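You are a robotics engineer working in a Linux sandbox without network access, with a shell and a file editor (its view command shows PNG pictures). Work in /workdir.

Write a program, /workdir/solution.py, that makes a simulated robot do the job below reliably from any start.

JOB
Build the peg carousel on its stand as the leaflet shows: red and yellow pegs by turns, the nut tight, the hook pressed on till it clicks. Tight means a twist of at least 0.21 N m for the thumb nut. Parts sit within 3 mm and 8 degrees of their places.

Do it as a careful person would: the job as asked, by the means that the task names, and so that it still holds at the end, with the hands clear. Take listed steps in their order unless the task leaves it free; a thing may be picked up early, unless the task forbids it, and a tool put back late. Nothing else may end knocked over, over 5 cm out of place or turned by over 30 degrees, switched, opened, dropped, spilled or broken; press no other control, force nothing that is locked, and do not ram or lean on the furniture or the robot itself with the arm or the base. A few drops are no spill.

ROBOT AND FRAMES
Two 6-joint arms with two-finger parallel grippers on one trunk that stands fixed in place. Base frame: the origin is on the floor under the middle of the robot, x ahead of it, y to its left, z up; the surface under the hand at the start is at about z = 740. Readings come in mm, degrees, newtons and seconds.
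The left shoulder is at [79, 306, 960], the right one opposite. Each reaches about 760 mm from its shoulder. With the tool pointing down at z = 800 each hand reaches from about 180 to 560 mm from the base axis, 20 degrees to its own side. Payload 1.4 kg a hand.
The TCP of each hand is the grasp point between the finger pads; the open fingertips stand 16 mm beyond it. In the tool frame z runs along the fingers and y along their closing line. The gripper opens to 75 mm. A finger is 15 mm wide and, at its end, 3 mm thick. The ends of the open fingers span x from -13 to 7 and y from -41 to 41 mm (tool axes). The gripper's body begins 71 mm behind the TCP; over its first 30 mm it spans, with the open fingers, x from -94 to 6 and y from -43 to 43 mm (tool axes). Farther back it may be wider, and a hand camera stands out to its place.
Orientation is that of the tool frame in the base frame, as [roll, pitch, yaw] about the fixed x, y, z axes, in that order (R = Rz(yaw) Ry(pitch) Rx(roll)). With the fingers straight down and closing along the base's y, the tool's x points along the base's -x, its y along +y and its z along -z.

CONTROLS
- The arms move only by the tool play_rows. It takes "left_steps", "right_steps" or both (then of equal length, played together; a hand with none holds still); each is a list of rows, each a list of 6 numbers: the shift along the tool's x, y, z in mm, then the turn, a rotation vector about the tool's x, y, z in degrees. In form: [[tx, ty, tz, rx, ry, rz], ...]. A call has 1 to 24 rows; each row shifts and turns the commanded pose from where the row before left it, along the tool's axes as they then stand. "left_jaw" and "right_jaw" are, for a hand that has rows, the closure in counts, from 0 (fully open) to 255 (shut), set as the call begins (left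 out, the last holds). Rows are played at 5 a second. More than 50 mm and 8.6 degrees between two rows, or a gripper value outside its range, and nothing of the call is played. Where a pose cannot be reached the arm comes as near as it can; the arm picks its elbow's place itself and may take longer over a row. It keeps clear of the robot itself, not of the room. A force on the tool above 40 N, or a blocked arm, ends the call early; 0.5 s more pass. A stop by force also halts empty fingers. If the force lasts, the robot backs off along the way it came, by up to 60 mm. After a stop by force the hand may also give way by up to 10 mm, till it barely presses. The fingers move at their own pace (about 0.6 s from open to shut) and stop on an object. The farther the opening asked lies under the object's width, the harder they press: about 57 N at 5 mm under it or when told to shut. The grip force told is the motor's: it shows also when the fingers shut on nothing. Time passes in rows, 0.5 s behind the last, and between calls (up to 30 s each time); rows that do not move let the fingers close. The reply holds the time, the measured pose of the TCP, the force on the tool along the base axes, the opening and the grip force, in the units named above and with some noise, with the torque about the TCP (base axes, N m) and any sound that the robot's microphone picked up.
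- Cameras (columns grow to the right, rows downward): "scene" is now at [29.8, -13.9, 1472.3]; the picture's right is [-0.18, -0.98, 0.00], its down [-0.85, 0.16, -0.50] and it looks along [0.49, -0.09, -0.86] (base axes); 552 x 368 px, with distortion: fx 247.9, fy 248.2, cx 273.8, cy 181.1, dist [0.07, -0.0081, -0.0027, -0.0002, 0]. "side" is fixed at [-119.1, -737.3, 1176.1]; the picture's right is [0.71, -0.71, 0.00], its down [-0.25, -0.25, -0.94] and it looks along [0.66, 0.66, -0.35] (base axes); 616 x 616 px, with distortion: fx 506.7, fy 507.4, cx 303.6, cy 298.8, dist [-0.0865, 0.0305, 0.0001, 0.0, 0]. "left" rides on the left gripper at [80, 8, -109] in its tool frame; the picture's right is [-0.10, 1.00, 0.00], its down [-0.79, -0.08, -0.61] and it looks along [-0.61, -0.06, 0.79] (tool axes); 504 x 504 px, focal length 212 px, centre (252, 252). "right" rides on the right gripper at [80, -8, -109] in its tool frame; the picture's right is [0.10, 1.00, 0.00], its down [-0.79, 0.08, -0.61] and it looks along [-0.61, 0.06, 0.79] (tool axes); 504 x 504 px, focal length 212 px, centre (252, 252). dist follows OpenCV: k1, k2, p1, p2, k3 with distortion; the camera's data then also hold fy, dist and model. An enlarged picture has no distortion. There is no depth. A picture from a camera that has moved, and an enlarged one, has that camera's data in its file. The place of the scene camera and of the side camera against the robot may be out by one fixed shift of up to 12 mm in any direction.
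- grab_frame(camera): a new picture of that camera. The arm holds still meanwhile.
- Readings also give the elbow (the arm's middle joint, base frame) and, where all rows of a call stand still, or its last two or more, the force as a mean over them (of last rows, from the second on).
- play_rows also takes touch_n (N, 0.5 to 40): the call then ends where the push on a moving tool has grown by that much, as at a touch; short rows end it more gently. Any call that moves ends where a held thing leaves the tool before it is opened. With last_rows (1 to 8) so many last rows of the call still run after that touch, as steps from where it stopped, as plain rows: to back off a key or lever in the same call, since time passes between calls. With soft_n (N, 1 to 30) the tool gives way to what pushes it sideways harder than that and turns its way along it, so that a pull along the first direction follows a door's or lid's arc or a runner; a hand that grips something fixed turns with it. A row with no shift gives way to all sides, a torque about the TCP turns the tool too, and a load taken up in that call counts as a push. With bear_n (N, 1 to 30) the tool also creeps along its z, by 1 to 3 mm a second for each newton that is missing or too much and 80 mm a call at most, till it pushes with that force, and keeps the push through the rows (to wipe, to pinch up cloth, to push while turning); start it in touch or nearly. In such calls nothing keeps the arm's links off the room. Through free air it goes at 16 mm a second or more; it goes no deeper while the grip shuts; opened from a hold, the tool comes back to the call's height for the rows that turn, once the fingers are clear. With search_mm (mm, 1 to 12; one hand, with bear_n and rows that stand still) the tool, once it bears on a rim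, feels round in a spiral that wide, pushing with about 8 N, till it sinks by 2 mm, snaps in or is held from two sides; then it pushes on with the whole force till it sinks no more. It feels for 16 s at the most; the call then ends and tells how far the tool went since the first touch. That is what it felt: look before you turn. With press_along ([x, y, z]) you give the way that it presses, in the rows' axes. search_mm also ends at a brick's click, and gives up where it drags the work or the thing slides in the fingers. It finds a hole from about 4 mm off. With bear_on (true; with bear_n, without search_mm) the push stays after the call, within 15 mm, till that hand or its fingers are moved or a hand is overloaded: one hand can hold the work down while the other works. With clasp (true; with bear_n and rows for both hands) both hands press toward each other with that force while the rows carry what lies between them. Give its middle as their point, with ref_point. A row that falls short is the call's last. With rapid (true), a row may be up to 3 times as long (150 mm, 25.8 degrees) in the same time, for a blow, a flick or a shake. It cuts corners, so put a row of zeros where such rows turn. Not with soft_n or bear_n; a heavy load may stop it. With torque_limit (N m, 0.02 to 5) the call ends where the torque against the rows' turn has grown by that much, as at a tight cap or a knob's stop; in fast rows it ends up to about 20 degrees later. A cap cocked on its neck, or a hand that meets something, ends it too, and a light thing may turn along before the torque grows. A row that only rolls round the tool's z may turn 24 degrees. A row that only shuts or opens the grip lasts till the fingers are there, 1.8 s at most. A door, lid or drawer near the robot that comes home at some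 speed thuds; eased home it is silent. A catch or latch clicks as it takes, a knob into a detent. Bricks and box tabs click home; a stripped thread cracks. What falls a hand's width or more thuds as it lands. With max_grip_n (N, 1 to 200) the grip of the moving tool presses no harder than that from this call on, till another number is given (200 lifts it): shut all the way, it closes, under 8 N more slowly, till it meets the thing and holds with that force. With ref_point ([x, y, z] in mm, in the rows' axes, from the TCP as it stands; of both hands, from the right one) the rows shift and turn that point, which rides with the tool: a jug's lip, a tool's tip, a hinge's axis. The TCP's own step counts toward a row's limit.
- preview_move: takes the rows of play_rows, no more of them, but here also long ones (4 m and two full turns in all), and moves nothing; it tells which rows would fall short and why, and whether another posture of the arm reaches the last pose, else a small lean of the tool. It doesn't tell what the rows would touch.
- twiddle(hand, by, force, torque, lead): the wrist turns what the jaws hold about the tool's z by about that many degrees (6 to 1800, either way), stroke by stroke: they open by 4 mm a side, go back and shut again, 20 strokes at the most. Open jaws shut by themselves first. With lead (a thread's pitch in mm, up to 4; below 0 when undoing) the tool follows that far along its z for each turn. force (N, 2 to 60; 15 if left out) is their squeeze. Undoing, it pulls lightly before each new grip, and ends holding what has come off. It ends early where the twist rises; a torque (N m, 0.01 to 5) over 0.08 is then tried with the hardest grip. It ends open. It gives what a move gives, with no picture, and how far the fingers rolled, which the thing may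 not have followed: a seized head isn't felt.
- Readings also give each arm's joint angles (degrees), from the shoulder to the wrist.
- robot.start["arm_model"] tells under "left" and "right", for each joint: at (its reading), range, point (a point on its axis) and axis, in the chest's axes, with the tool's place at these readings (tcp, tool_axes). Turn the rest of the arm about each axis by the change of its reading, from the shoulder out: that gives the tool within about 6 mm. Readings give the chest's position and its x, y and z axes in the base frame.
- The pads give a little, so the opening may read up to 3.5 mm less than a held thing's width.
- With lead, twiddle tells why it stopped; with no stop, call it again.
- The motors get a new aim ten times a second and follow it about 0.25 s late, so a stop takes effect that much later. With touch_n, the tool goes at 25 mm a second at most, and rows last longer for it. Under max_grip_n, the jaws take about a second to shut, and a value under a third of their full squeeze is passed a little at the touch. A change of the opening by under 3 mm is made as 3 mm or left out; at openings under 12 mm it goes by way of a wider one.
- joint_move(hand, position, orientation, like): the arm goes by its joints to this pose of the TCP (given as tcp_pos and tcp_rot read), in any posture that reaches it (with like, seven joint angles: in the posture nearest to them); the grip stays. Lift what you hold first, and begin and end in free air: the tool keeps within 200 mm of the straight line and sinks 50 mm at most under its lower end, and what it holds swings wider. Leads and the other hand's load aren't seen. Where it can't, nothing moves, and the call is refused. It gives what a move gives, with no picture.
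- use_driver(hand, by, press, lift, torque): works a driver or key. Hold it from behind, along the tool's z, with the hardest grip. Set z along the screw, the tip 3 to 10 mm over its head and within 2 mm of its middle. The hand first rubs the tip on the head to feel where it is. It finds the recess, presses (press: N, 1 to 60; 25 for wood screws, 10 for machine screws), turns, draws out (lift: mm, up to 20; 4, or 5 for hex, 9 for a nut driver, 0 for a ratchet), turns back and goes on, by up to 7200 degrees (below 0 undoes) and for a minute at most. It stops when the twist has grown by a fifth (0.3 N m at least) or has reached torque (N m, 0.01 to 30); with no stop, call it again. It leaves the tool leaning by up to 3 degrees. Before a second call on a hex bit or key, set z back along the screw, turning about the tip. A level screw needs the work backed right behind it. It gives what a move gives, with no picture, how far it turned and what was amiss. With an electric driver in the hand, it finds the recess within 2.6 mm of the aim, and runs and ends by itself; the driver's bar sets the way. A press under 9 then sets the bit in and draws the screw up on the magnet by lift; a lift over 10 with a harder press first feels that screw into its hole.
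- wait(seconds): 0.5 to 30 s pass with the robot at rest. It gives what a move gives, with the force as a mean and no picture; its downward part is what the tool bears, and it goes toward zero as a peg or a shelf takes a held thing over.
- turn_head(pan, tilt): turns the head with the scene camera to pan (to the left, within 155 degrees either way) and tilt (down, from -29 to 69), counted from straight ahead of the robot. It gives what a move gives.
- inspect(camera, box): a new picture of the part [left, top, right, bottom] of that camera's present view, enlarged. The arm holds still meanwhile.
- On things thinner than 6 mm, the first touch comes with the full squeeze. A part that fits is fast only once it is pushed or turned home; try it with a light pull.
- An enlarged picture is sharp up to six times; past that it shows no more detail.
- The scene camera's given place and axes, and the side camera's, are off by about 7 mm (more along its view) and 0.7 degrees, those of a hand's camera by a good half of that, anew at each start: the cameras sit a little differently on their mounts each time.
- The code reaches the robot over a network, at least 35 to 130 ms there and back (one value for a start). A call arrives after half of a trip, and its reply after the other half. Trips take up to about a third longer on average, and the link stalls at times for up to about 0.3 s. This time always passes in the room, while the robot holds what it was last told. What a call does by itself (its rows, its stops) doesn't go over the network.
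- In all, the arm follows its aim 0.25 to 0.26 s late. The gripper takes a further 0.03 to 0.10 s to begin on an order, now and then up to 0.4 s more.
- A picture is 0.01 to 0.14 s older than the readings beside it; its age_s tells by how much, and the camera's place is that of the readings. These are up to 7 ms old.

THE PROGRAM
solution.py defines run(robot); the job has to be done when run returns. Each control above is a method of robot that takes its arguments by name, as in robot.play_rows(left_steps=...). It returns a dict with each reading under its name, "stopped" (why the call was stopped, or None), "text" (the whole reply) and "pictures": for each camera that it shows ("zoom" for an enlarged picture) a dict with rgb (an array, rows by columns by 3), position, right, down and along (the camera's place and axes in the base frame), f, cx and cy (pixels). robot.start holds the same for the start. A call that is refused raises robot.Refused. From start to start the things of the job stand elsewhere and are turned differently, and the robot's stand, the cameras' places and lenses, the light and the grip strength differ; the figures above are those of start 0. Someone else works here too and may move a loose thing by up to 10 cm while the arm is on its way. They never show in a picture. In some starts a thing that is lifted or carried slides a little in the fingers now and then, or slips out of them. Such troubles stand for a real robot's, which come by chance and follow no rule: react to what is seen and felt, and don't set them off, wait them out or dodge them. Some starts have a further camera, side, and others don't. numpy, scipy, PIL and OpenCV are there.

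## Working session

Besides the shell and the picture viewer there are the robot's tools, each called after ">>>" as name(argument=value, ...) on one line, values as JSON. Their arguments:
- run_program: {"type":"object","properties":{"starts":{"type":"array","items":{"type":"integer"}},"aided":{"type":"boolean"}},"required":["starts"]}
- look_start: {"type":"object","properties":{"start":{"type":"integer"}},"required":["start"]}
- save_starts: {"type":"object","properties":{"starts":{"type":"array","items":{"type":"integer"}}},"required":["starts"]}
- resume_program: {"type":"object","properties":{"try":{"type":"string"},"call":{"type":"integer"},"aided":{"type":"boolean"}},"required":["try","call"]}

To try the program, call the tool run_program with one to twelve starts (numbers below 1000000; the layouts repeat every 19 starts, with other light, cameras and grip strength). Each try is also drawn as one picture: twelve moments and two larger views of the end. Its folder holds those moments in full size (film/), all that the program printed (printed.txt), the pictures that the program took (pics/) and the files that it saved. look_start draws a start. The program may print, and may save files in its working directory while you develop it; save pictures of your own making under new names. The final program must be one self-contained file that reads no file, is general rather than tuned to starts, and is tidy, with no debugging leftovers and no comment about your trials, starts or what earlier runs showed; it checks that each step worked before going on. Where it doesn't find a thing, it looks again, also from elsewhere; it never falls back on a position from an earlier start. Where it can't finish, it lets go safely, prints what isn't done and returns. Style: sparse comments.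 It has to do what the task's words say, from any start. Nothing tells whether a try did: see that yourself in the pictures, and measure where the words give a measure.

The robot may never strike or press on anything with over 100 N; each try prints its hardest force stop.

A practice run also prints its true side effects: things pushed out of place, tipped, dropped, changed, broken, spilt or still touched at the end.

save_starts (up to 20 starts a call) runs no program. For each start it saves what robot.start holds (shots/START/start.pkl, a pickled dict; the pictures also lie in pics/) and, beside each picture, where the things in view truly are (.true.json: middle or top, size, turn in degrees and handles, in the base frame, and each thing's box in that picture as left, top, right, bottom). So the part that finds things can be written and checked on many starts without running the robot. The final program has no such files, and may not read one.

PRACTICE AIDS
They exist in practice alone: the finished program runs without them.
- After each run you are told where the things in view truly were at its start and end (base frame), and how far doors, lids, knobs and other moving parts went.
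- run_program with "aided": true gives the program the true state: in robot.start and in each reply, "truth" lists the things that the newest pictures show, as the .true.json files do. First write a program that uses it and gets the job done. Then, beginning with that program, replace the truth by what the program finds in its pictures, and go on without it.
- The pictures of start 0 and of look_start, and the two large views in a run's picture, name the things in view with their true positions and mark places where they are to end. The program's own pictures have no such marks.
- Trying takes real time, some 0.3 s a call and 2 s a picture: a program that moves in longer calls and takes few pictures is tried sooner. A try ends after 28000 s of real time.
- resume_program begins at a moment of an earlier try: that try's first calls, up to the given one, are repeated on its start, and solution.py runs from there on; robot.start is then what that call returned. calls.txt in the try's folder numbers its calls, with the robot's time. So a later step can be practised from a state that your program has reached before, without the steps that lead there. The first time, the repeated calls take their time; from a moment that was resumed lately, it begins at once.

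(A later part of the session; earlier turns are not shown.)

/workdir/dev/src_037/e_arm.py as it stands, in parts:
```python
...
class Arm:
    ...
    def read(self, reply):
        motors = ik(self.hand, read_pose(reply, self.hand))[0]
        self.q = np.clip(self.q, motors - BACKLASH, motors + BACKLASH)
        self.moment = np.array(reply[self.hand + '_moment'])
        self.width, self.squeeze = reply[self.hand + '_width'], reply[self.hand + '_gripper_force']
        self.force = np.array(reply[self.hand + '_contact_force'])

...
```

>>> run_program(starts=[96,97,98,99,100,101,102,103,104,105,107,108])

```text
start 96: the program ran to its end; ended at 1814 s after 1136 calls; force stops 0; side effects: none; picture: runs/037_start96/film.png
truly, at the start (base frame, mm): carousel arm middle [375.0, 166.0, 763.0], turned -90.0 degrees; carousel arm middle [507.0, 264.0, 755.0], turned 80.0 degrees; carousel arm middle [428.0, 28.0, 755.0], turned 158.0 degrees; carousel arm middle [604.0, 32.0, 755.0], turned 108.0 degrees; carousel arm middle [559.0, 166.0, 763.0], turned -90.0 degrees; carousel arm middle [633.0, 169.0, 762.0], turned -120.0 degrees; hub cover middle [653.0, -416.0, 757.0], turned 11.0 degrees; red hanging peg middle [480.0, -263.0, 781.0], turned -1.0 degrees; red hanging peg middle [505.0, -351.0, 781.0], turned 27.0 degrees; red hanging peg middle [514.0, -432.0, 781.0], turned -90.0 degrees; yellow hanging peg middle [439.0, -238.0, 781.0], turned 43.0 degrees; yellow hanging peg middle [360.0, -375.0, 781.0], turned -81.0 degrees; yellow hanging peg middle [358.0, -413.0, 781.0], turned -159.0 degrees; thumb nut middle [588.0, -279.0, 754.0], turned -133.0 degrees; swivel hook middle [569.0, -199.0, 756.0], turned -168.0 degrees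; carousel hub middle [510.0, -100.0, 828.0], turned -90.0 degrees
truly, at the end (base frame, mm): carousel arm middle [578.0, -61.0, 811.0], turned 30.0 degrees; carousel arm middle [509.0, -179.0, 811.0], turned -90.0 degrees; carousel arm middle [576.0, -143.0, 811.0], turned -34.0 degrees; carousel arm middle [442.0, -60.0, 811.0], turned 150.0 degrees; carousel arm middle [510.0, -21.0, 811.0], turned 90.0 degrees; carousel arm middle [441.0, -138.0, 811.0], turned -150.0 degrees; hub cover middle [510.0, -100.0, 830.0], turned 45.0 degrees; red hanging peg middle [617.0, -39.0, 800.0], turned 32.0 degrees; red hanging peg middle [403.0, -38.0, 800.0], turned -30.0 degrees; red hanging peg middle [509.0, -223.0, 800.0], turned -90.0 degrees; yellow hanging peg middle [403.0, -161.0, 800.0], turned 30.0 degrees; yellow hanging peg middle [510.0, 24.0, 800.0], turned -90.0 degrees; yellow hanging peg middle [614.0, -167.0, 800.0], turned 146.0 degrees; thumb nut middle [510.0, -100.0, 843.0], turned -121.0 degrees; swivel hook middle [510.0, -100.0, 891.0], turned 128.0 degrees
The carousel is built.

start 97: the program ran to its end; ended at 1720 s after 1116 calls; force stops 0; side effects: none; picture: runs/037_start97/film.png
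truly, at the start (base frame, mm): carousel arm middle [461.0, 113.0, 755.0], turned -87.0 degrees; carousel arm middle [463.0, 330.0, 758.0], turned 87.0 degrees; carousel arm middle [538.0, 262.0, 763.0], turned -79.0 degrees; carousel arm middle [660.0, 295.0, 763.0], turned 142.0 degrees; carousel arm middle [564.0, 146.0, 755.0], turned 162.0 degrees; carousel arm middle [652.0, 150.0, 755.0], turned -92.0 degrees; hub cover middle [623.0, -317.0, 757.0], turned 103.0 degrees; red hanging peg middle [478.0, -190.0, 781.0], turned -134.0 degrees; red hanging peg middle [505.0, -270.0, 787.0], turned -90.0 degrees; red hanging peg middle [532.0, -389.0, 781.0], turned -82.0 degrees; yellow hanging peg middle [408.0, -196.0, 781.0], turned 49.0 degrees; yellow hanging peg middle [462.0, -277.0, 781.0], turned -4.0 degrees; yellow hanging peg middle [413.0, -359.0, 781.0], turned -4.0 degrees; thumb nut middle [625.0, -170.0, 754.0], turned -170.0 degrees; swivel hook middle [557.0, -222.0, 757.0], turned -175.0 degrees; carousel hub middle [560.0, 0.0, 828.0], turned -90.0 degrees
truly, at the end (base frame, mm): carousel arm middle [557.0, -79.0, 811.0], turned -92.0 degrees; carousel arm middle [627.0, -41.0, 811.0], turned -31.0 degrees; carousel arm middle [561.0, 78.0, 811.0], turned 90.0 degrees; carousel arm middle [493.0, 41.0, 811.0], turned 149.0 degrees; carousel arm middle [628.0, 39.0, 811.0], turned 30.0 degrees; carousel arm middle [491.0, -38.0, 811.0], turned -151.0 degrees; hub cover middle [560.0, 1.0, 830.0], turned -73.0 degrees; red hanging peg middle [454.0, 64.0, 800.0], turned -31.0 degrees; red hanging peg middle [668.0, 62.0, 800.0], turned -150.0 degrees; red hanging peg middle [555.0, -123.0, 800.0], turned -92.0 degrees; yellow hanging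 peg middle [562.0, 124.0, 800.0], turned 89.0 degrees; yellow hanging peg middle [452.0, -60.0, 800.0], turned 29.0 degrees; yellow hanging peg middle [666.0, -65.0, 800.0], turned -31.0 degrees; thumb nut middle [560.0, 0.0, 843.0], turned -178.0 degrees; swivel hook middle [560.0, 0.0, 891.0], turned -30.0 degrees
The carousel is built.

start 98: the program ran to its end; ended at 1976 s after 1314 calls; force stops 0; side effects: none; picture: runs/037_start98/film.png
truly, at the start (base frame, mm): carousel arm middle [376.0, 141.0, 755.0], turned -179.0 degrees; carousel arm middle [539.0, 372.0, 755.0], turned 1.0 degrees; carousel arm middle [467.0, 266.0, 763.0], turned -90.0 degrees; carousel arm middle [674.0, 322.0, 750.0], turned 112.0 degrees; carousel arm middle [381.0, 278.0, 763.0], turned 151.0 degrees; carousel arm middle [597.0, 145.0, 755.0], turned -137.0 degrees; hub cover middle [648.0, -304.0, 757.0], turned -160.0 degrees; red hanging peg middle [436.0, -168.0, 781.0], turned -150.0 degrees; red hanging peg middle [499.0, -279.0, 781.0], turned 83.0 degrees; red hanging peg middle [502.0, -360.0, 781.0], turned 97.0 degrees; yellow hanging peg middle [368.0, -191.0, 787.0], turned 101.0 degrees; yellow hanging peg middle [385.0, -270.0, 787.0], turned -90.0 degrees; yellow hanging peg middle [387.0, -367.0, 781.0], turned 171.0 degrees; thumb nut middle [552.0, -213.0, 754.0], turned 174.0 degrees; swivel hook middle [519.0, -135.0, 756.0], turned -33.0 degrees
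truly, at the end (base frame, mm): carousel arm middle [579.0, 38.0, 811.0], turned 29.0 degrees; carousel arm middle [508.0, -78.0, 811.0], turned -92.0 degrees; carousel arm middle [577.0, -41.0, 811.0], turned -32.0 degrees; carousel arm middle [442.0, -38.0, 811.0], turned -150.0 degrees; carousel arm middle [511.0, 79.0, 811.0], turned 90.0 degrees; carousel arm middle [443.0, 41.0, 811.0], turned 149.0 degrees; hub cover middle [509.0, 0.0, 830.0], turned 31.0 degrees; red hanging peg middle [618.0, 59.0, 800.0], turned -152.0 degrees; red hanging peg middle [507.0, -123.0, 800.0], turned 88.0 degrees; red hanging peg middle [404.0, 63.0, 800.0], turned 149.0 degrees; yellow hanging peg middle [615.0, -65.0, 800.0], turned 148.0 degrees; yellow hanging peg middle [403.0, -61.0, 800.0], turned 30.0 degrees; yellow hanging peg middle [511.0, 124.0, 800.0], turned 89.0 degrees; thumb nut middle [510.0, 0.0, 843.0], turned 125.0 degrees; swivel hook middle [510.0, 0.0, 891.0], turned 150.0 degrees
The carousel is built.

start 99: the program ran to its end; ended at 1728 s after 1166 calls; force stops 0; side effects: none; picture: runs/037_start99/film.png
truly, at the start (base frame, mm): carousel arm middle [388.0, 225.0, 755.0], turned -98.0 degrees; carousel arm middle [642.0, 404.0, 752.0], turned -3.0 degrees; carousel arm middle [436.0, 184.0, 755.0], turned 91.0 degrees; carousel arm middle [605.0, 161.0, 755.0], turned 63.0 degrees; carousel arm middle [504.0, 364.0, 762.0], turned -57.0 degrees; carousel arm middle [386.0, 408.0, 755.0], turned 178.0 degrees; hub cover middle [565.0, -266.0, 757.0], turned 50.0 degrees; red hanging peg middle [494.0, -148.0, 781.0], turned -29.0 degrees; red hanging peg middle [455.0, -220.0, 787.0], turned -90.0 degrees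; red hanging peg middle [455.0, -270.0, 787.0], turned -90.0 degrees; yellow hanging peg middle [400.0, -184.0, 786.0], turned 90.0 degrees; yellow hanging peg middle [385.0, -220.0, 787.0], turned -90.0 degrees; yellow hanging peg middle [370.0, -333.0, 781.0], turned -99.0 degrees; thumb nut middle [569.0, -40.0, 754.0], turned 88.0 degrees; swivel hook middle [530.0, -94.0, 756.0], turned -66.0 degrees
truly, at the end (base frame, mm): carousel arm middle [577.0, 10.0, 811.0], turned -30.0 degrees; carousel arm middle [442.0, 11.0, 811.0], turned -150.0 degrees; carousel arm middle [578.0, 89.0, 811.0], turned 30.0 degrees; carousel arm middle [442.0, 90.0, 811.0], turned 150.0 degrees; carousel arm middle [509.0, -28.0, 811.0], turned -90.0 degrees; carousel arm middle [511.0, 129.0, 811.0], turned 90.0 degrees; hub cover middle [510.0, 50.0, 830.0], turned 47.0 degrees; red hanging peg middle [510.0, -74.0, 800.0], turned 90.0 degrees; red hanging peg middle [617.0, 111.0, 800.0], turned -150.0 degrees; red hanging peg middle [404.0, 113.0, 800.0], turned -30.0 degrees; yellow hanging peg middle [511.0, 174.0, 800.0], turned 90.0 degrees; yellow hanging peg middle [616.0, -13.0, 800.0], turned -30.0 degrees; yellow hanging peg middle [403.0, -11.0, 800.0], turned -151.0 degrees; thumb nut middle [510.0, 50.0, 843.0], turned 25.0 degrees; swivel hook middle [510.0, 50.0, 891.0], turned 149.0 degrees
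The carousel is built.

start 100: the program ran to its end; ended at 1658 s after 1084 calls; force stops 0; side effects: none; picture: runs/037_start100/film.png
truly, at the start (base frame, mm): carousel arm middle [325.0, 466.0, 763.0], turned -90.0 degrees; carousel arm middle [371.0, 466.0, 763.0], turned -90.0 degrees; carousel arm middle [512.0, 512.0, 762.0], turned -87.0 degrees; carousel arm middle [525.0, 357.0, 755.0], turned 1.0 degrees; carousel arm middle [356.0, 358.0, 755.0], turned 23.0 degrees; carousel arm middle [609.0, 548.0, 750.0], turned -100.0 degrees; hub cover middle [621.0, -96.0, 755.0], turned 118.0 degrees; red hanging peg middle [397.0, 50.0, 781.0], turned -35.0 degrees; red hanging peg middle [444.0, -56.0, 781.0], turned -56.0 degrees; red hanging peg middle [379.0, -138.0, 781.0], turned 116.0 degrees; yellow hanging peg middle [356.0, 54.0, 781.0], turned 150.0 degrees; yellow hanging peg middle [280.0, -63.0, 781.0], turned 1.0 degrees; yellow hanging peg middle [288.0, -134.0, 781.0], turned 13.0 degrees; thumb nut middle [513.0, 28.0, 754.0], turned 73.0 degrees; swivel hook middle [499.0, 76.0, 756.0], turned -20.0 degrees; carousel hub middle [460.0, 200.0, 828.0], turned -90.0 degrees
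truly, at the end (base frame, mm): carousel arm middle [463.0, 278.0, 811.0], turned 88.0 degrees; carousel arm middle [458.0, 121.0, 811.0], turned -91.0 degrees; carousel arm middle [394.0, 242.0, 811.0], turned 148.0 degrees; carousel arm middle [529.0, 238.0, 811.0], turned 29.0 degrees; carousel arm middle [527.0, 159.0, 811.0], turned -31.0 degrees; carousel arm middle [391.0, 162.0, 811.0], turned -150.0 degrees; hub cover middle [460.0, 199.0, 830.0], turned 133.0 degrees; red hanging peg middle [356.0, 267.0, 800.0], turned -32.0 degrees; red hanging peg middle [458.0, 76.0, 800.0], turned -91.0 degrees; red hanging peg middle [568.0, 260.0, 800.0], turned 29.0 degrees; yellow hanging peg middle [352.0, 139.0, 800.0], turned -151.0 degrees; yellow hanging peg middle [464.0, 323.0, 800.0], turned 88.0 degrees; yellow hanging peg middle [566.0, 136.0, 800.0], turned -30.0 degrees; thumb nut middle [460.0, 200.0, 843.0], turned 51.0 degrees; swivel hook middle [460.0, 200.0, 891.0], turned 30.0 degrees
The carousel is built.

start 101: the program ran to its end; ended at 1841 s after 1176 calls; force stops 0; side effects: none; picture: runs/037_start101/film.png
truly, at the start (base frame, mm): carousel arm middle [510.0, 420.0, 755.0], turned -171.0 degrees; carousel arm middle [504.0, 193.0, 755.0], turned -176.0 degrees; carousel arm middle [614.0, 175.0, 755.0], turned -87.0 degrees; carousel arm middle [413.0, 298.0, 763.0], turned 81.0 degrees; carousel arm middle [559.0, 316.0, 763.0], turned -90.0 degrees; carousel arm middle [671.0, 396.0, 753.0], turned 61.0 degrees; hub cover middle [616.0, -182.0, 757.0], turned 175.0 degrees; red hanging peg middle [475.0, -56.0, 781.0], turned -139.0 degrees; red hanging peg middle [455.0, -220.0, 787.0], turned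 -90.0 degrees; red hanging peg middle [455.0, -270.0, 787.0], turned -90.0 degrees; yellow hanging peg middle [410.0, -87.0, 781.0], turned -51.0 degrees; yellow hanging peg middle [385.0, -220.0, 787.0], turned -90.0 degrees; yellow hanging peg middle [385.0, -270.0, 787.0], turned -90.0 degrees; thumb nut middle [593.0, -78.0, 754.0], turned -113.0 degrees; swivel hook middle [518.0, -175.0, 756.0], turned 34.0 degrees
truly, at the end (base frame, mm): carousel arm middle [511.0, 129.0, 811.0], turned 90.0 degrees; carousel arm middle [577.0, 9.0, 811.0], turned -31.0 degrees; carousel arm middle [442.0, 90.0, 811.0], turned 150.0 degrees; carousel arm middle [578.0, 89.0, 811.0], turned 30.0 degrees; carousel arm middle [509.0, -29.0, 811.0], turned -90.0 degrees; carousel arm middle [442.0, 11.0, 811.0], turned -150.0 degrees; hub cover middle [510.0, 50.0, 830.0], turned -151.0 degrees; red hanging peg middle [404.0, 113.0, 800.0], turned -30.0 degrees; red hanging peg middle [509.0, -73.0, 800.0], turned -90.0 degrees; red hanging peg middle [617.0, 111.0, 800.0], turned -150.0 degrees; yellow hanging peg middle [403.0, -12.0, 800.0], turned 31.0 degrees; yellow hanging peg middle [512.0, 173.0, 800.0], turned -90.0 degrees; yellow hanging peg middle [615.0, -14.0, 800.0], turned 149.0 degrees; thumb nut middle [510.0, 50.0, 843.0], turned -98.0 degrees; swivel hook middle [510.0, 50.0, 891.0], turned 90.0 degrees
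The carousel is built.

start 102: the program ran to its end; ended at 1853 s after 1212 calls; force stops 0; side effects: none; picture: runs/037_start102/film.png
truly, at the start (base frame, mm): carousel arm middle [375.0, 316.0, 763.0], turned -90.0 degrees; carousel arm middle [421.0, 316.0, 763.0], turned -90.0 degrees; carousel arm middle [649.0, 410.0, 752.0], turned -1.0 degrees; carousel arm middle [578.0, 183.0, 755.0], turned 79.0 degrees; carousel arm middle [530.0, 332.0, 760.0], turned -3.0 degrees; carousel arm middle [412.0, 160.0, 755.0], turned 166.0 degrees; hub cover middle [638.0, -228.0, 757.0], turned 93.0 degrees; red hanging peg middle [513.0, -78.0, 781.0], turned -9.0 degrees; red hanging peg middle [527.0, -246.0, 781.0], turned 131.0 degrees; red hanging peg middle [455.0, -270.0, 787.0], turned -90.0 degrees; yellow hanging peg middle [415.0, -128.0, 781.0], turned -179.0 degrees; yellow hanging peg middle [385.0, -220.0, 787.0], turned -90.0 degrees; yellow hanging peg middle [385.0, -270.0, 787.0], turned -90.0 degrees; thumb nut middle [600.0, -150.0, 754.0], turned -90.0 degrees; swivel hook middle [584.0, -91.0, 756.0], turned 31.0 degrees; carousel hub middle [510.0, 50.0, 828.0], turned -90.0 degrees
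truly, at the end (base frame, mm): carousel arm middle [513.0, 129.0, 811.0], turned 87.0 degrees; carousel arm middle [576.0, 7.0, 811.0], turned -34.0 degrees; carousel arm middle [441.0, 12.0, 811.0], turned -151.0 degrees; carousel arm middle [507.0, -28.0, 811.0], turned -92.0 degrees; carousel arm middle [443.0, 91.0, 811.0], turned 148.0 degrees; carousel arm middle [579.0, 86.0, 811.0], turned 27.0 degrees; hub cover middle [510.0, 50.0, 830.0], turned -75.0 degrees; red hanging peg middle [619.0, 107.0, 800.0], turned -154.0 degrees; red hanging peg middle [505.0, -73.0, 800.0], turned 88.0 degrees; red hanging peg middle [406.0, 115.0, 800.0], turned -32.0 degrees; yellow hanging peg middle [402.0, -9.0, 800.0], turned -151.0 degrees; yellow hanging peg middle [517.0, 173.0, 800.0], turned -93.0 degrees; yellow hanging peg middle [613.0, -18.0, 800.0], turned 148.0 degrees; thumb nut middle [510.0, 50.0, 844.0], turned 78.0 degrees; swivel hook middle [510.0, 50.0, 891.0], turned 70.0 degrees
The carousel is built.

start 103: the program ran to its end; ended at 1891 s after 1186 calls; force stops 0; side effects: none; picture: runs/037_start103/film.png
truly, at the start (base frame, mm): carousel arm middle [535.0, 1.0, 755.0], turned -123.0 degrees; carousel arm middle [444.0, 144.0, 763.0], turned -10.0 degrees; carousel arm middle [406.0, 71.0, 755.0], turned -7.0 degrees; carousel arm middle [433.0, 277.0, 753.0], turned 29.0 degrees; carousel arm middle [559.0, 166.0, 763.0], turned -90.0 degrees; carousel arm middle [639.0, 31.0, 755.0], turned -87.0 degrees; hub cover middle [685.0, -369.0, 753.0], turned 87.0 degrees; red hanging peg middle [422.0, -306.0, 781.0], turned 58.0 degrees; red hanging peg middle [468.0, -366.0, 786.0], turned 90.0 degrees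; red hanging peg middle [423.0, -478.0, 781.0], turned 128.0 degrees; yellow hanging peg middle [381.0, -275.0, 781.0], turned 73.0 degrees; yellow hanging peg middle [385.0, -370.0, 787.0], turned -90.0 degrees; yellow hanging peg middle [385.0, -420.0, 787.0], turned -90.0 degrees; thumb nut middle [548.0, -275.0, 754.0], turned -100.0 degrees; swivel hook middle [510.0, -328.0, 756.0], turned 16.0 degrees; carousel hub middle [510.0, -100.0, 828.0], turned -90.0 degrees
truly, at the end (base frame, mm): carousel arm middle [577.0, -140.0, 811.0], turned -31.0 degrees; carousel arm middle [512.0, -21.0, 811.0], turned 89.0 degrees; carousel arm middle [579.0, -62.0, 811.0], turned 29.0 degrees; carousel arm middle [509.0, -179.0, 811.0], turned -90.0 degrees; carousel arm middle [441.0, -138.0, 811.0], turned -150.0 degrees; carousel arm middle [443.0, -59.0, 811.0], turned 149.0 degrees; hub cover middle [511.0, -100.0, 830.0], turned -139.0 degrees; red hanging peg middle [509.0, -224.0, 800.0], turned 90.0 degrees; red hanging peg middle [617.0, -40.0, 800.0], turned 28.0 degrees; red hanging peg middle [404.0, -36.0, 800.0], turned 149.0 degrees; yellow hanging peg middle [616.0, -163.0, 800.0], turned 149.0 degrees; yellow hanging peg middle [513.0, 23.0, 800.0], turned -92.0 degrees; yellow hanging peg middle [402.0, -160.0, 800.0], turned 30.0 degrees; thumb nut middle [510.0, -100.0, 843.0], turned -126.0 degrees; swivel hook middle [510.0, -100.0, 891.0], turned 90.0 degrees
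The carousel is built.

start 104: the program ran to its end; ended at 1768 s after 1224 calls; force stops 0; side effects: none; picture: runs/037_start104/film.png
truly, at the start (base frame, mm): carousel arm middle [425.0, 266.0, 763.0], turned -90.0 degrees; carousel arm middle [489.0, 262.0, 763.0], turned 101.0 degrees; carousel arm middle [671.0, 133.0, 755.0], turned 86.0 degrees; carousel arm middle [577.0, 374.0, 755.0], turned 60.0 degrees; carousel arm middle [709.0, 291.0, 752.0], turned -27.0 degrees; carousel arm middle [526.0, 130.0, 755.0], turned 173.0 degrees; hub cover middle [678.0, -295.0, 757.0], turned 2.0 degrees; red hanging peg middle [485.0, -189.0, 787.0], turned 125.0 degrees; red hanging peg middle [548.0, -282.0, 781.0], turned -167.0 degrees; red hanging peg middle [545.0, -344.0, 781.0], turned 131.0 degrees; yellow hanging peg middle [466.0, -238.0, 781.0], turned -157.0 degrees; yellow hanging peg middle [378.0, -286.0, 781.0], turned -176.0 degrees; yellow hanging peg middle [405.0, -372.0, 781.0], turned -142.0 degrees; thumb nut middle [650.0, -200.0, 754.0], turned -90.0 degrees; swivel hook middle [570.0, -117.0, 756.0], turned -54.0 degrees
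truly, at the end (base frame, mm): carousel arm middle [627.0, -40.0, 811.0], turned -30.0 degrees; carousel arm middle [562.0, 79.0, 811.0], turned 88.0 degrees; carousel arm middle [493.0, 41.0, 811.0], turned 148.0 degrees; carousel arm middle [491.0, -38.0, 811.0], turned -151.0 degrees; carousel arm middle [558.0, -79.0, 811.0], turned -91.0 degrees; carousel arm middle [629.0, 38.0, 811.0], turned 29.0 degrees; hub cover middle [561.0, 0.0, 830.0], turned -166.0 degrees; red hanging peg middle [668.0, 60.0, 800.0], turned 30.0 degrees; red hanging peg middle [558.0, -124.0, 800.0], turned -91.0 degrees; red hanging peg middle [455.0, 66.0, 800.0], turned 147.0 degrees; yellow hanging peg middle [564.0, 124.0, 800.0], turned -92.0 degrees; yellow hanging peg middle [452.0, -60.0, 800.0], turned -151.0 degrees; yellow hanging peg middle [666.0, -63.0, 800.0], turned -31.0 degrees; thumb nut middle [560.0, 0.0, 843.0], turned -40.0 degrees; swivel hook middle [560.0, 0.0, 891.0], turned 28.0 degrees
The carousel is built.

start 105: the program ran to its end; ended at 1784 s after 1145 calls; force stops 0; side effects: none; picture: runs/037_start105/film.png
truly, at the start (base frame, mm): carousel arm middle [378.0, 178.0, 761.0], turned -98.0 degrees; carousel arm middle [421.0, 216.0, 763.0], turned -90.0 degrees; carousel arm middle [503.0, 126.0, 755.0], turned 180.0 degrees; carousel arm middle [484.0, 267.0, 760.0], turned 94.0 degrees; carousel arm middle [688.0, 270.0, 752.0], turned 35.0 degrees; carousel arm middle [663.0, 187.0, 757.0], turned 177.0 degrees; hub cover middle [618.0, -338.0, 757.0], turned 34.0 degrees; red hanging peg middle [425.0, -188.0, 781.0], turned 102.0 degrees; red hanging peg middle [428.0, -333.0, 781.0], turned -155.0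 degrees; red hanging peg middle [419.0, -383.0, 781.0], turned 30.0 degrees; yellow hanging peg middle [378.0, -206.0, 781.0], turned 169.0 degrees; yellow hanging peg middle [385.0, -308.0, 787.0], turned -87.0 degrees; yellow hanging peg middle [350.0, -395.0, 781.0], turned -128.0 degrees; thumb nut middle [582.0, -162.0, 754.0], turned 170.0 degrees; swivel hook middle [515.0, -168.0, 756.0], turned 67.0 degrees; carousel hub middle [510.0, -50.0, 828.0], turned -90.0 degrees
truly, at the end (base frame, mm): carousel arm middle [509.0, -128.0, 811.0], turned -90.0 degrees; carousel arm middle [576.0, -92.0, 811.0], turned -32.0 degrees; carousel arm middle [578.0, -11.0, 811.0], turned 31.0 degrees; carousel arm middle [511.0, 29.0, 811.0], turned 90.0 degrees; carousel arm middle [441.0, -88.0, 811.0], turned -150.0 degrees; carousel arm middle [442.0, -10.0, 811.0], turned 150.0 degrees; hub cover middle [510.0, -50.0, 830.0], turned 67.0 degrees; red hanging peg middle [404.0, 13.0, 800.0], turned 150.0 degrees; red hanging peg middle [618.0, 12.0, 800.0], turned -149.0 degrees; red hanging peg middle [509.0, -173.0, 800.0], turned 90.0 degrees; yellow hanging peg middle [403.0, -110.0, 800.0], turned -151.0 degrees; yellow hanging peg middle [615.0, -115.0, 800.0], turned -32.0 degrees; yellow hanging peg middle [511.0, 74.0, 800.0], turned -90.0 degrees; thumb nut middle [510.0, -50.0, 843.0], turned 124.0 degrees; swivel hook middle [510.0, -50.0, 891.0], turned 89.0 degrees
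The carousel is built.

start 107: the program ran to its end; ended at 1894 s after 1248 calls; force stops 0; side effects: none; picture: runs/037_start107/film.png
truly, at the start (base frame, mm): carousel arm middle [425.0, 266.0, 763.0], turned -90.0 degrees; carousel arm middle [471.0, 266.0, 763.0], turned -90.0 degrees; carousel arm middle [539.0, 160.0, 755.0], turned -70.0 degrees; carousel arm middle [657.0, 119.0, 755.0], turned 133.0 degrees; carousel arm middle [588.0, 361.0, 755.0], turned 19.0 degrees; carousel arm middle [720.0, 285.0, 752.0], turned 70.0 degrees; hub cover middle [793.0, -302.0, 748.0], turned 47.0 degrees; red hanging peg middle [503.0, -170.0, 781.0], turned 170.0 degrees; red hanging peg middle [460.0, -267.0, 781.0], turned -90.0 degrees; red hanging peg middle [526.0, -363.0, 781.0], turned -175.0 degrees; yellow hanging peg middle [428.0, -155.0, 781.0], turned 104.0 degrees; yellow hanging peg middle [391.0, -277.0, 781.0], turned -111.0 degrees; yellow hanging peg middle [434.0, -368.0, 781.0], turned 99.0 degrees; thumb nut middle [595.0, -120.0, 754.0], turned -119.0 degrees; swivel hook middle [559.0, -197.0, 757.0], turned 159.0 degrees; carousel hub middle [560.0, 0.0, 828.0], turned -90.0 degrees
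truly, at the end (base frame, mm): carousel arm middle [628.0, -40.0, 811.0], turned -30.0 degrees; carousel arm middle [560.0, 79.0, 811.0], turned 90.0 degrees; carousel arm middle [628.0, 40.0, 811.0], turned 31.0 degrees; carousel arm middle [492.0, 40.0, 811.0], turned 150.0 degrees; carousel arm middle [558.0, -79.0, 811.0], turned -91.0 degrees; carousel arm middle [492.0, -39.0, 811.0], turned -149.0 degrees; hub cover middle [560.0, 0.0, 830.0], turned -44.0 degrees; red hanging peg middle [454.0, 64.0, 800.0], turned 150.0 degrees; red hanging peg middle [558.0, -123.0, 800.0], turned -90.0 degrees; red hanging peg middle [666.0, 63.0, 800.0], turned -150.0 degrees; yellow hanging peg middle [561.0, 123.0, 800.0], turned 90.0 degrees; yellow hanging peg middle [454.0, -62.0, 800.0], turned -149.0 degrees; yellow hanging peg middle [666.0, -62.0, 800.0], turned -30.0 degrees; thumb nut middle [560.0, 0.0, 843.0], turned 80.0 degrees; swivel hook middle [560.0, 0.0, 891.0], turned 150.0 degrees
The carousel is built.

start 108: the program ran to its end; ended at 1892 s after 1246 calls; force stops 0; side effects: none; picture: runs/037_start108/film.png
truly, at the start (base frame, mm): carousel arm middle [442.0, 217.0, 755.0], turned 88.0 degrees; carousel arm middle [380.0, 428.0, 755.0], turned 36.0 degrees; carousel arm middle [618.0, 362.0, 760.0], turned 6.0 degrees; carousel arm middle [515.0, 412.0, 760.0], turned 82.0 degrees; carousel arm middle [547.0, 250.0, 755.0], turned 35.0 degrees; carousel arm middle [643.0, 284.0, 755.0], turned -88.0 degrees; hub cover middle [621.0, -214.0, 757.0], turned -44.0 degrees; red hanging peg middle [455.0, -120.0, 787.0], turned -90.0 degrees; red hanging peg middle [479.0, -155.0, 781.0], turned 80.0 degrees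; red hanging peg middle [467.0, -210.0, 757.0], turned -88.0 degrees; yellow hanging peg middle [366.0, -74.0, 781.0], turned -30.0 degrees; yellow hanging peg middle [333.0, -184.0, 781.0], turned 5.0 degrees; yellow hanging peg middle [429.0, -215.0, 781.0], turned -73.0 degrees; thumb nut middle [566.0, -4.0, 754.0], turned 94.0 degrees; swivel hook middle [504.0, -99.0, 756.0], turned -53.0 degrees; carousel hub middle [510.0, 100.0, 828.0], turned -90.0 degrees
truly, at the end (base frame, mm): carousel arm middle [578.0, 138.0, 811.0], turned 30.0 degrees; carousel arm middle [509.0, 21.0, 811.0], turned -90.0 degrees; carousel arm middle [441.0, 62.0, 811.0], turned -151.0 degrees; carousel arm middle [510.0, 178.0, 811.0], turned 90.0 degrees; carousel arm middle [577.0, 59.0, 811.0], turned -30.0 degrees; carousel arm middle [443.0, 141.0, 811.0], turned 148.0 degrees; hub cover middle [510.0, 100.0, 830.0], turned -47.0 degrees; red hanging peg middle [510.0, -25.0, 800.0], turned -90.0 degrees; red hanging peg middle [405.0, 164.0, 800.0], turned 148.0 degrees; red hanging peg middle [618.0, 161.0, 800.0], turned 30.0 degrees; yellow hanging peg middle [511.0, 223.0, 800.0], turned -90.0 degrees; yellow hanging peg middle [402.0, 40.0, 800.0], turned 29.0 degrees; yellow hanging peg middle [616.0, 37.0, 800.0], turned 150.0 degrees; thumb nut middle [510.0, 100.0, 843.0], turned 94.0 degrees; swivel hook middle [510.0, 99.0, 891.0], turned 149.0 degrees
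The carousel is built.
```

```bash
cd /workdir; ls runs/037_start96; for s in 77 80 84 85 88 89 91 92 95 106 112 128; do echo -n "$s: "; grep " hub " runs/034_start$s/out.txt | sed 's/\[ */[/' | awk '{gsub(/[\[\]]/,""); printf "%s(%s,%s|%s) ", $2, $4,$5,$9}'; echo; done
```

```text
calls.txt
film
film.png
pics
printed.txt
solution.py
77: 9s(0.04,-0.08|0.14) 577s(0.13,0.45|0.12) 626s(0.08,-0.03|1.66) 860s(0.46,0.2|0.3) 909s(0.46,0.19|0.3) 1211s(-0.15,0.32|0.17) 1732s(0.46,-0.01|-1.2) 2288s(0.44,0.02|-1.12) 
80: 9s(0.42,0.03|0.03) 972s(0.08,-0.53|0.06) 1476s(0.61,-0.13|-1.3) 2043s(0.56,-0.05|-1.33) 
84: 9s(0.14,-0.08|0.18) 99s(0.55,-0.06|0.15) 791s(0.12,0.23|-0.45) 1283s(0.43,-0.02|-1.25) 1852s(0.29,-0.09|-0.87) 
85: 9s(0.33,-0.03|0.04) 246s(0.33,-0.02|0.11) 838s(0.08,-0.01|0.01) 1454s(0.46,0.14|-1.17) 1872s(0.37,0.15|-1.13) 
88: 9s(0.31,-0.02|0.01) 702s(0.11,-0.48|0.17) 747s(0.11,-0.46|0.06) 786s(0.12,-0.46|0.06) 827s(0.11,-0.46|0.06) 1467s(0.48,0.04|-1.27) 1949s(0.44,0.06|-1.26) 
89: 9s(0.1,0.13|-0.03) 418s(0.35,-0.33|-0.33) 692s(0.55,0.25|-0.45) 1186s(0.43,0.05|-1.17) 1679s(0.36,0.05|-1.1) 
91: 9s(0.3,-0.|-0.24) 524s(0.09,0.37|-0.02) 700s(0.02,0.01|-0.2) 747s(0.03,0.02|-0.18) 790s(0.03,0.01|-0.19) 832s(0.03,0.01|-0.18) 1325s(0.44,0.02|-1.28) 1438s(0.5,0.01|-1.22) 1897s(0.44,-0.02|-1.01) 
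92: 9s(0.2,-0.04|0.08) 596s(0.45,-0.38|0.06) 810s(0.02,-0.02|-0.06) 1302s(0.47,-0.03|-1.35) 1417s(0.49,-0.02|-1.32) 1933s(0.41,-0.04|-1.25) 
95: 9s(0.36,-0.08|-0.02) 999s(0.46,-0.09|0.11) 1502s(0.47,-0.13|-1.5) 2001s(0.44,-0.12|-1.47) 2001s(0.47,-0.11|-1.47) 2176s(0.59,-0.16|-0.66) 2277s(0.47,-0.08|-1.4) 2944s(0.36,-0.1|0.91) 
106: 9s(0.29,-0.01|0.) 760s(0.21,0.02|0.26) 1356s(0.39,0.03|-1.31) 1792s(0.36,0.03|-1.24) 1854s(0.36,0.04|-1.24) 1911s(0.36,0.05|-1.23) 2007s(0.35,0.04|-1.22) 2076s(0.36,0.03|-1.25) 
112: 9s(0.25,0.03|-0.01) 587s(0.57,-0.28|0.33) 1084s(0.45,0.12|-1.17) 1208s(0.43,0.06|-1.12) 1516s(0.35,0.05|-1.03) 1622s(0.4,0.05|-1.01) 
128: 9s(0.42,-0.12|0.12) 901s(0.11,0.|0.26) 1120s(0.2,-0.04|-0.06) 1590s(0.55,-0.15|-1.31) 2170s(0.47,-0.07|-1.3) 
```

View /workdir/runs/037_start96/film.png

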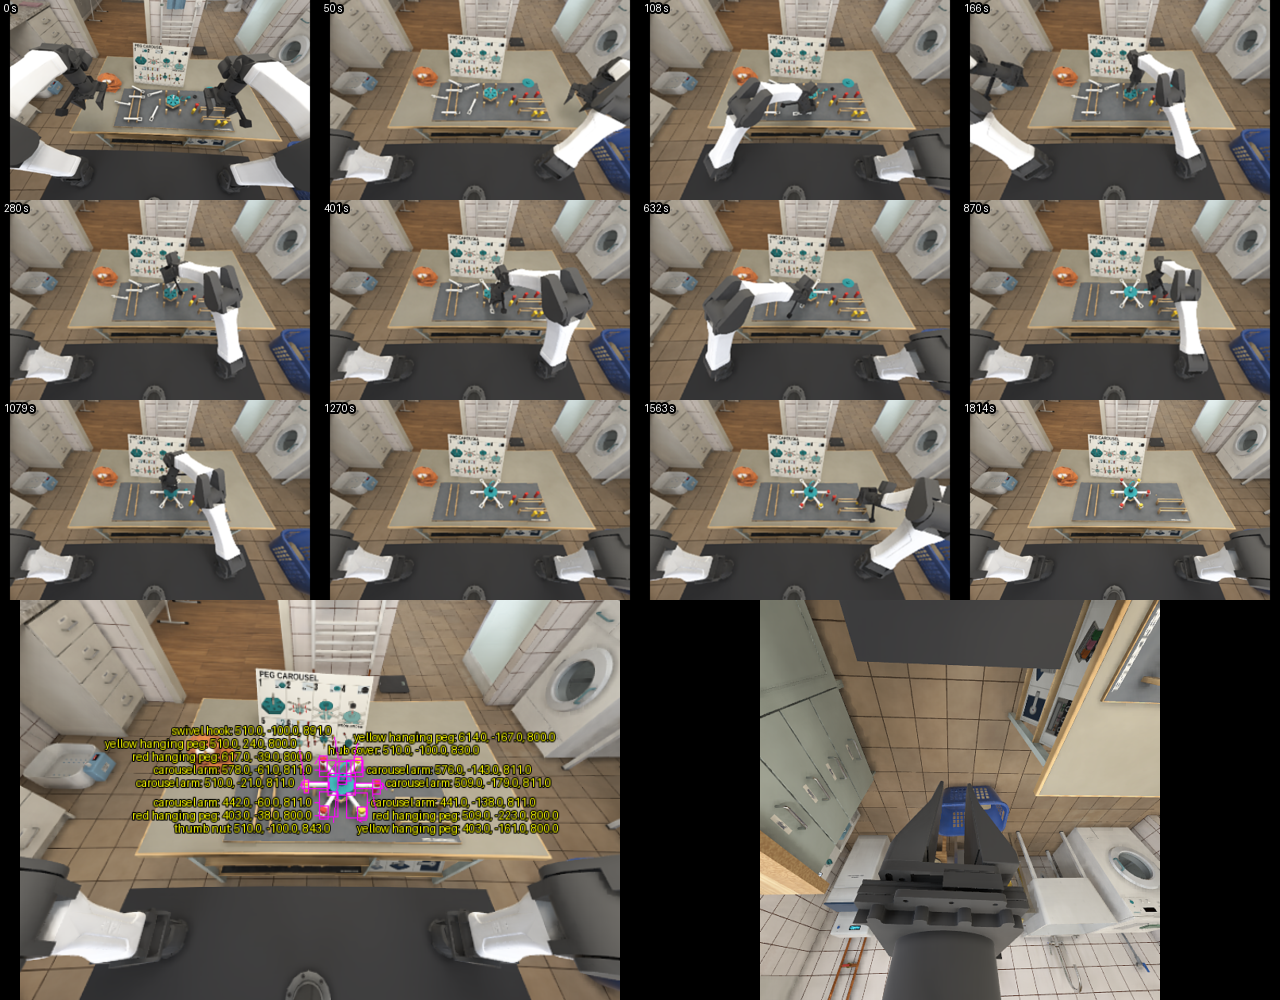

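```bash
cd /workdir; ls runs/037_start96/film start0 start0/pics shots | head -60; ls shots/0 shots/0/pics 2>/dev/null; python3 -c "
import json,glob
f=glob.glob('/workdir/shots/*/pics/*scene*.true.json')[0]; print(f); print(open(f).read()[:1800])"; python3 -c "
from PIL import Image
im=Image.open('/workdir/runs/037_start96/film.png').crop((270,720,420,850)).resize((900,780),Image.LANCZOS); im.save('/workdir/pics/end96.png')"
```

```text
runs/037_start96/film:
00_0s.png
01_50s.png
02_108s.png
03_166s.png
04_280s.png
05_401s.png
06_632s.png
07_870s.png
08_1079s.png
09_1270s.png
10_1563s.png
11_1814s.png

shots:
0
1
10
11
12
13
14
15
16
17
18
2
3
4
5
6
7
8
9

start0:
pics

start0/pics:
000_left.json
000_left.png
000_right.json
000_right.png
000_scene.json
000_scene.png
000_side.json
000_side.png
shots/0:
pics
start.pkl

shots/0/pics:
000_left.json
000_left.png
000_left.true.json
000_right.json
000_right.png
000_right.true.json
000_scene.json
000_scene.png
000_scene.true.json
000_side.json
000_side.png
000_side.true.json
/workdir/shots/3/pics/000_scene.true.json
{"time_s": 0.0, "things": [{"name": "carousel arm", "centre": [376.0, 141.0, 755.0], "size": [119.0, 22.0, 22.0], "yaw": -179.0, "tilt": 7, "foot_top_z": [737.0, 773.0], "box": [238, 160, 250, 195]}, {"name": "carousel arm", "centre": [539.0, 372.0, 755.0], "size": [119.0, 22.0, 22.0], "yaw": 1.0, "tilt": 6, "foot_top_z": [738.0, 773.0], "box": [183, 115, 199, 143]}, {"name": "carousel arm", "centre": [467.0, 266.0, 763.0], "size": [119.0, 22.0, 22.0], "yaw": -90.0, "tilt": 0, "foot_top_z": [752.0, 774.0], "box": [196, 143, 232, 153]}, {"name": "carousel arm", "centre": [674.0, 322.0, 750.0], "size": [119.0, 22.0, 22.0], "yaw": 112.0, "tilt": 1, "foot_top_z": [738.0, 762.0], "box": [198, 98, 230, 109]}, {"name": "carousel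 arm", "centre": [381.0, 278.0, 763.0], "size": [119.0, 22.0, 22.0], "yaw": 151.0, "tilt": 0, "foot_top_z": [752.0, 774.0], "box": [188, 155, 218, 184]}, {"name": "carousel arm", "centre": [597.0, 145.0, 755.0], "size": [119.0, 22.0, 22.0], "yaw": -137.0, "tilt": 6, "foot_top_z": [738.0, 773.0], "box": [246, 111, 267, 138]}, {"name": "hub cover", "centre": [648.0, -304.0, 757.0], "size": [92.0, 92.0, 16.0], "yaw": -160.0, "tilt": 0, "foot_top_z": [749.0, 765.0], "box": [366, 119, 393, 140]}, {"name": "red hanging peg", "centre": [436.0, -168.0, 781.0], "size": [17.0, 21.0, 64.0], "yaw": -150.0, "tilt": 0, "foot_top_z": [749.0, 813.0], "box": [338, 163, 349, 177]}, {"name": "red hanging peg", "centre": [499.0, -279.0, 781.0], "size": [17.0, 21.0, 64.0], "yaw": 83.0, "tilt": 0, "foot_top_z": [749.0, 813.0], "box": [373, 151, 384, 163]}, {"name": "red hanging peg", "centre": [502.0, -360.0, 781.0], "size": [17.0, 21.0, 64.0], "yaw": 97.0, "tilt": 0, "foot_top_z": [749.0, 813.0], "box": [397, 153, 411, 166]}, {"name": "yellow hanging peg", "centre": [368.0,
```

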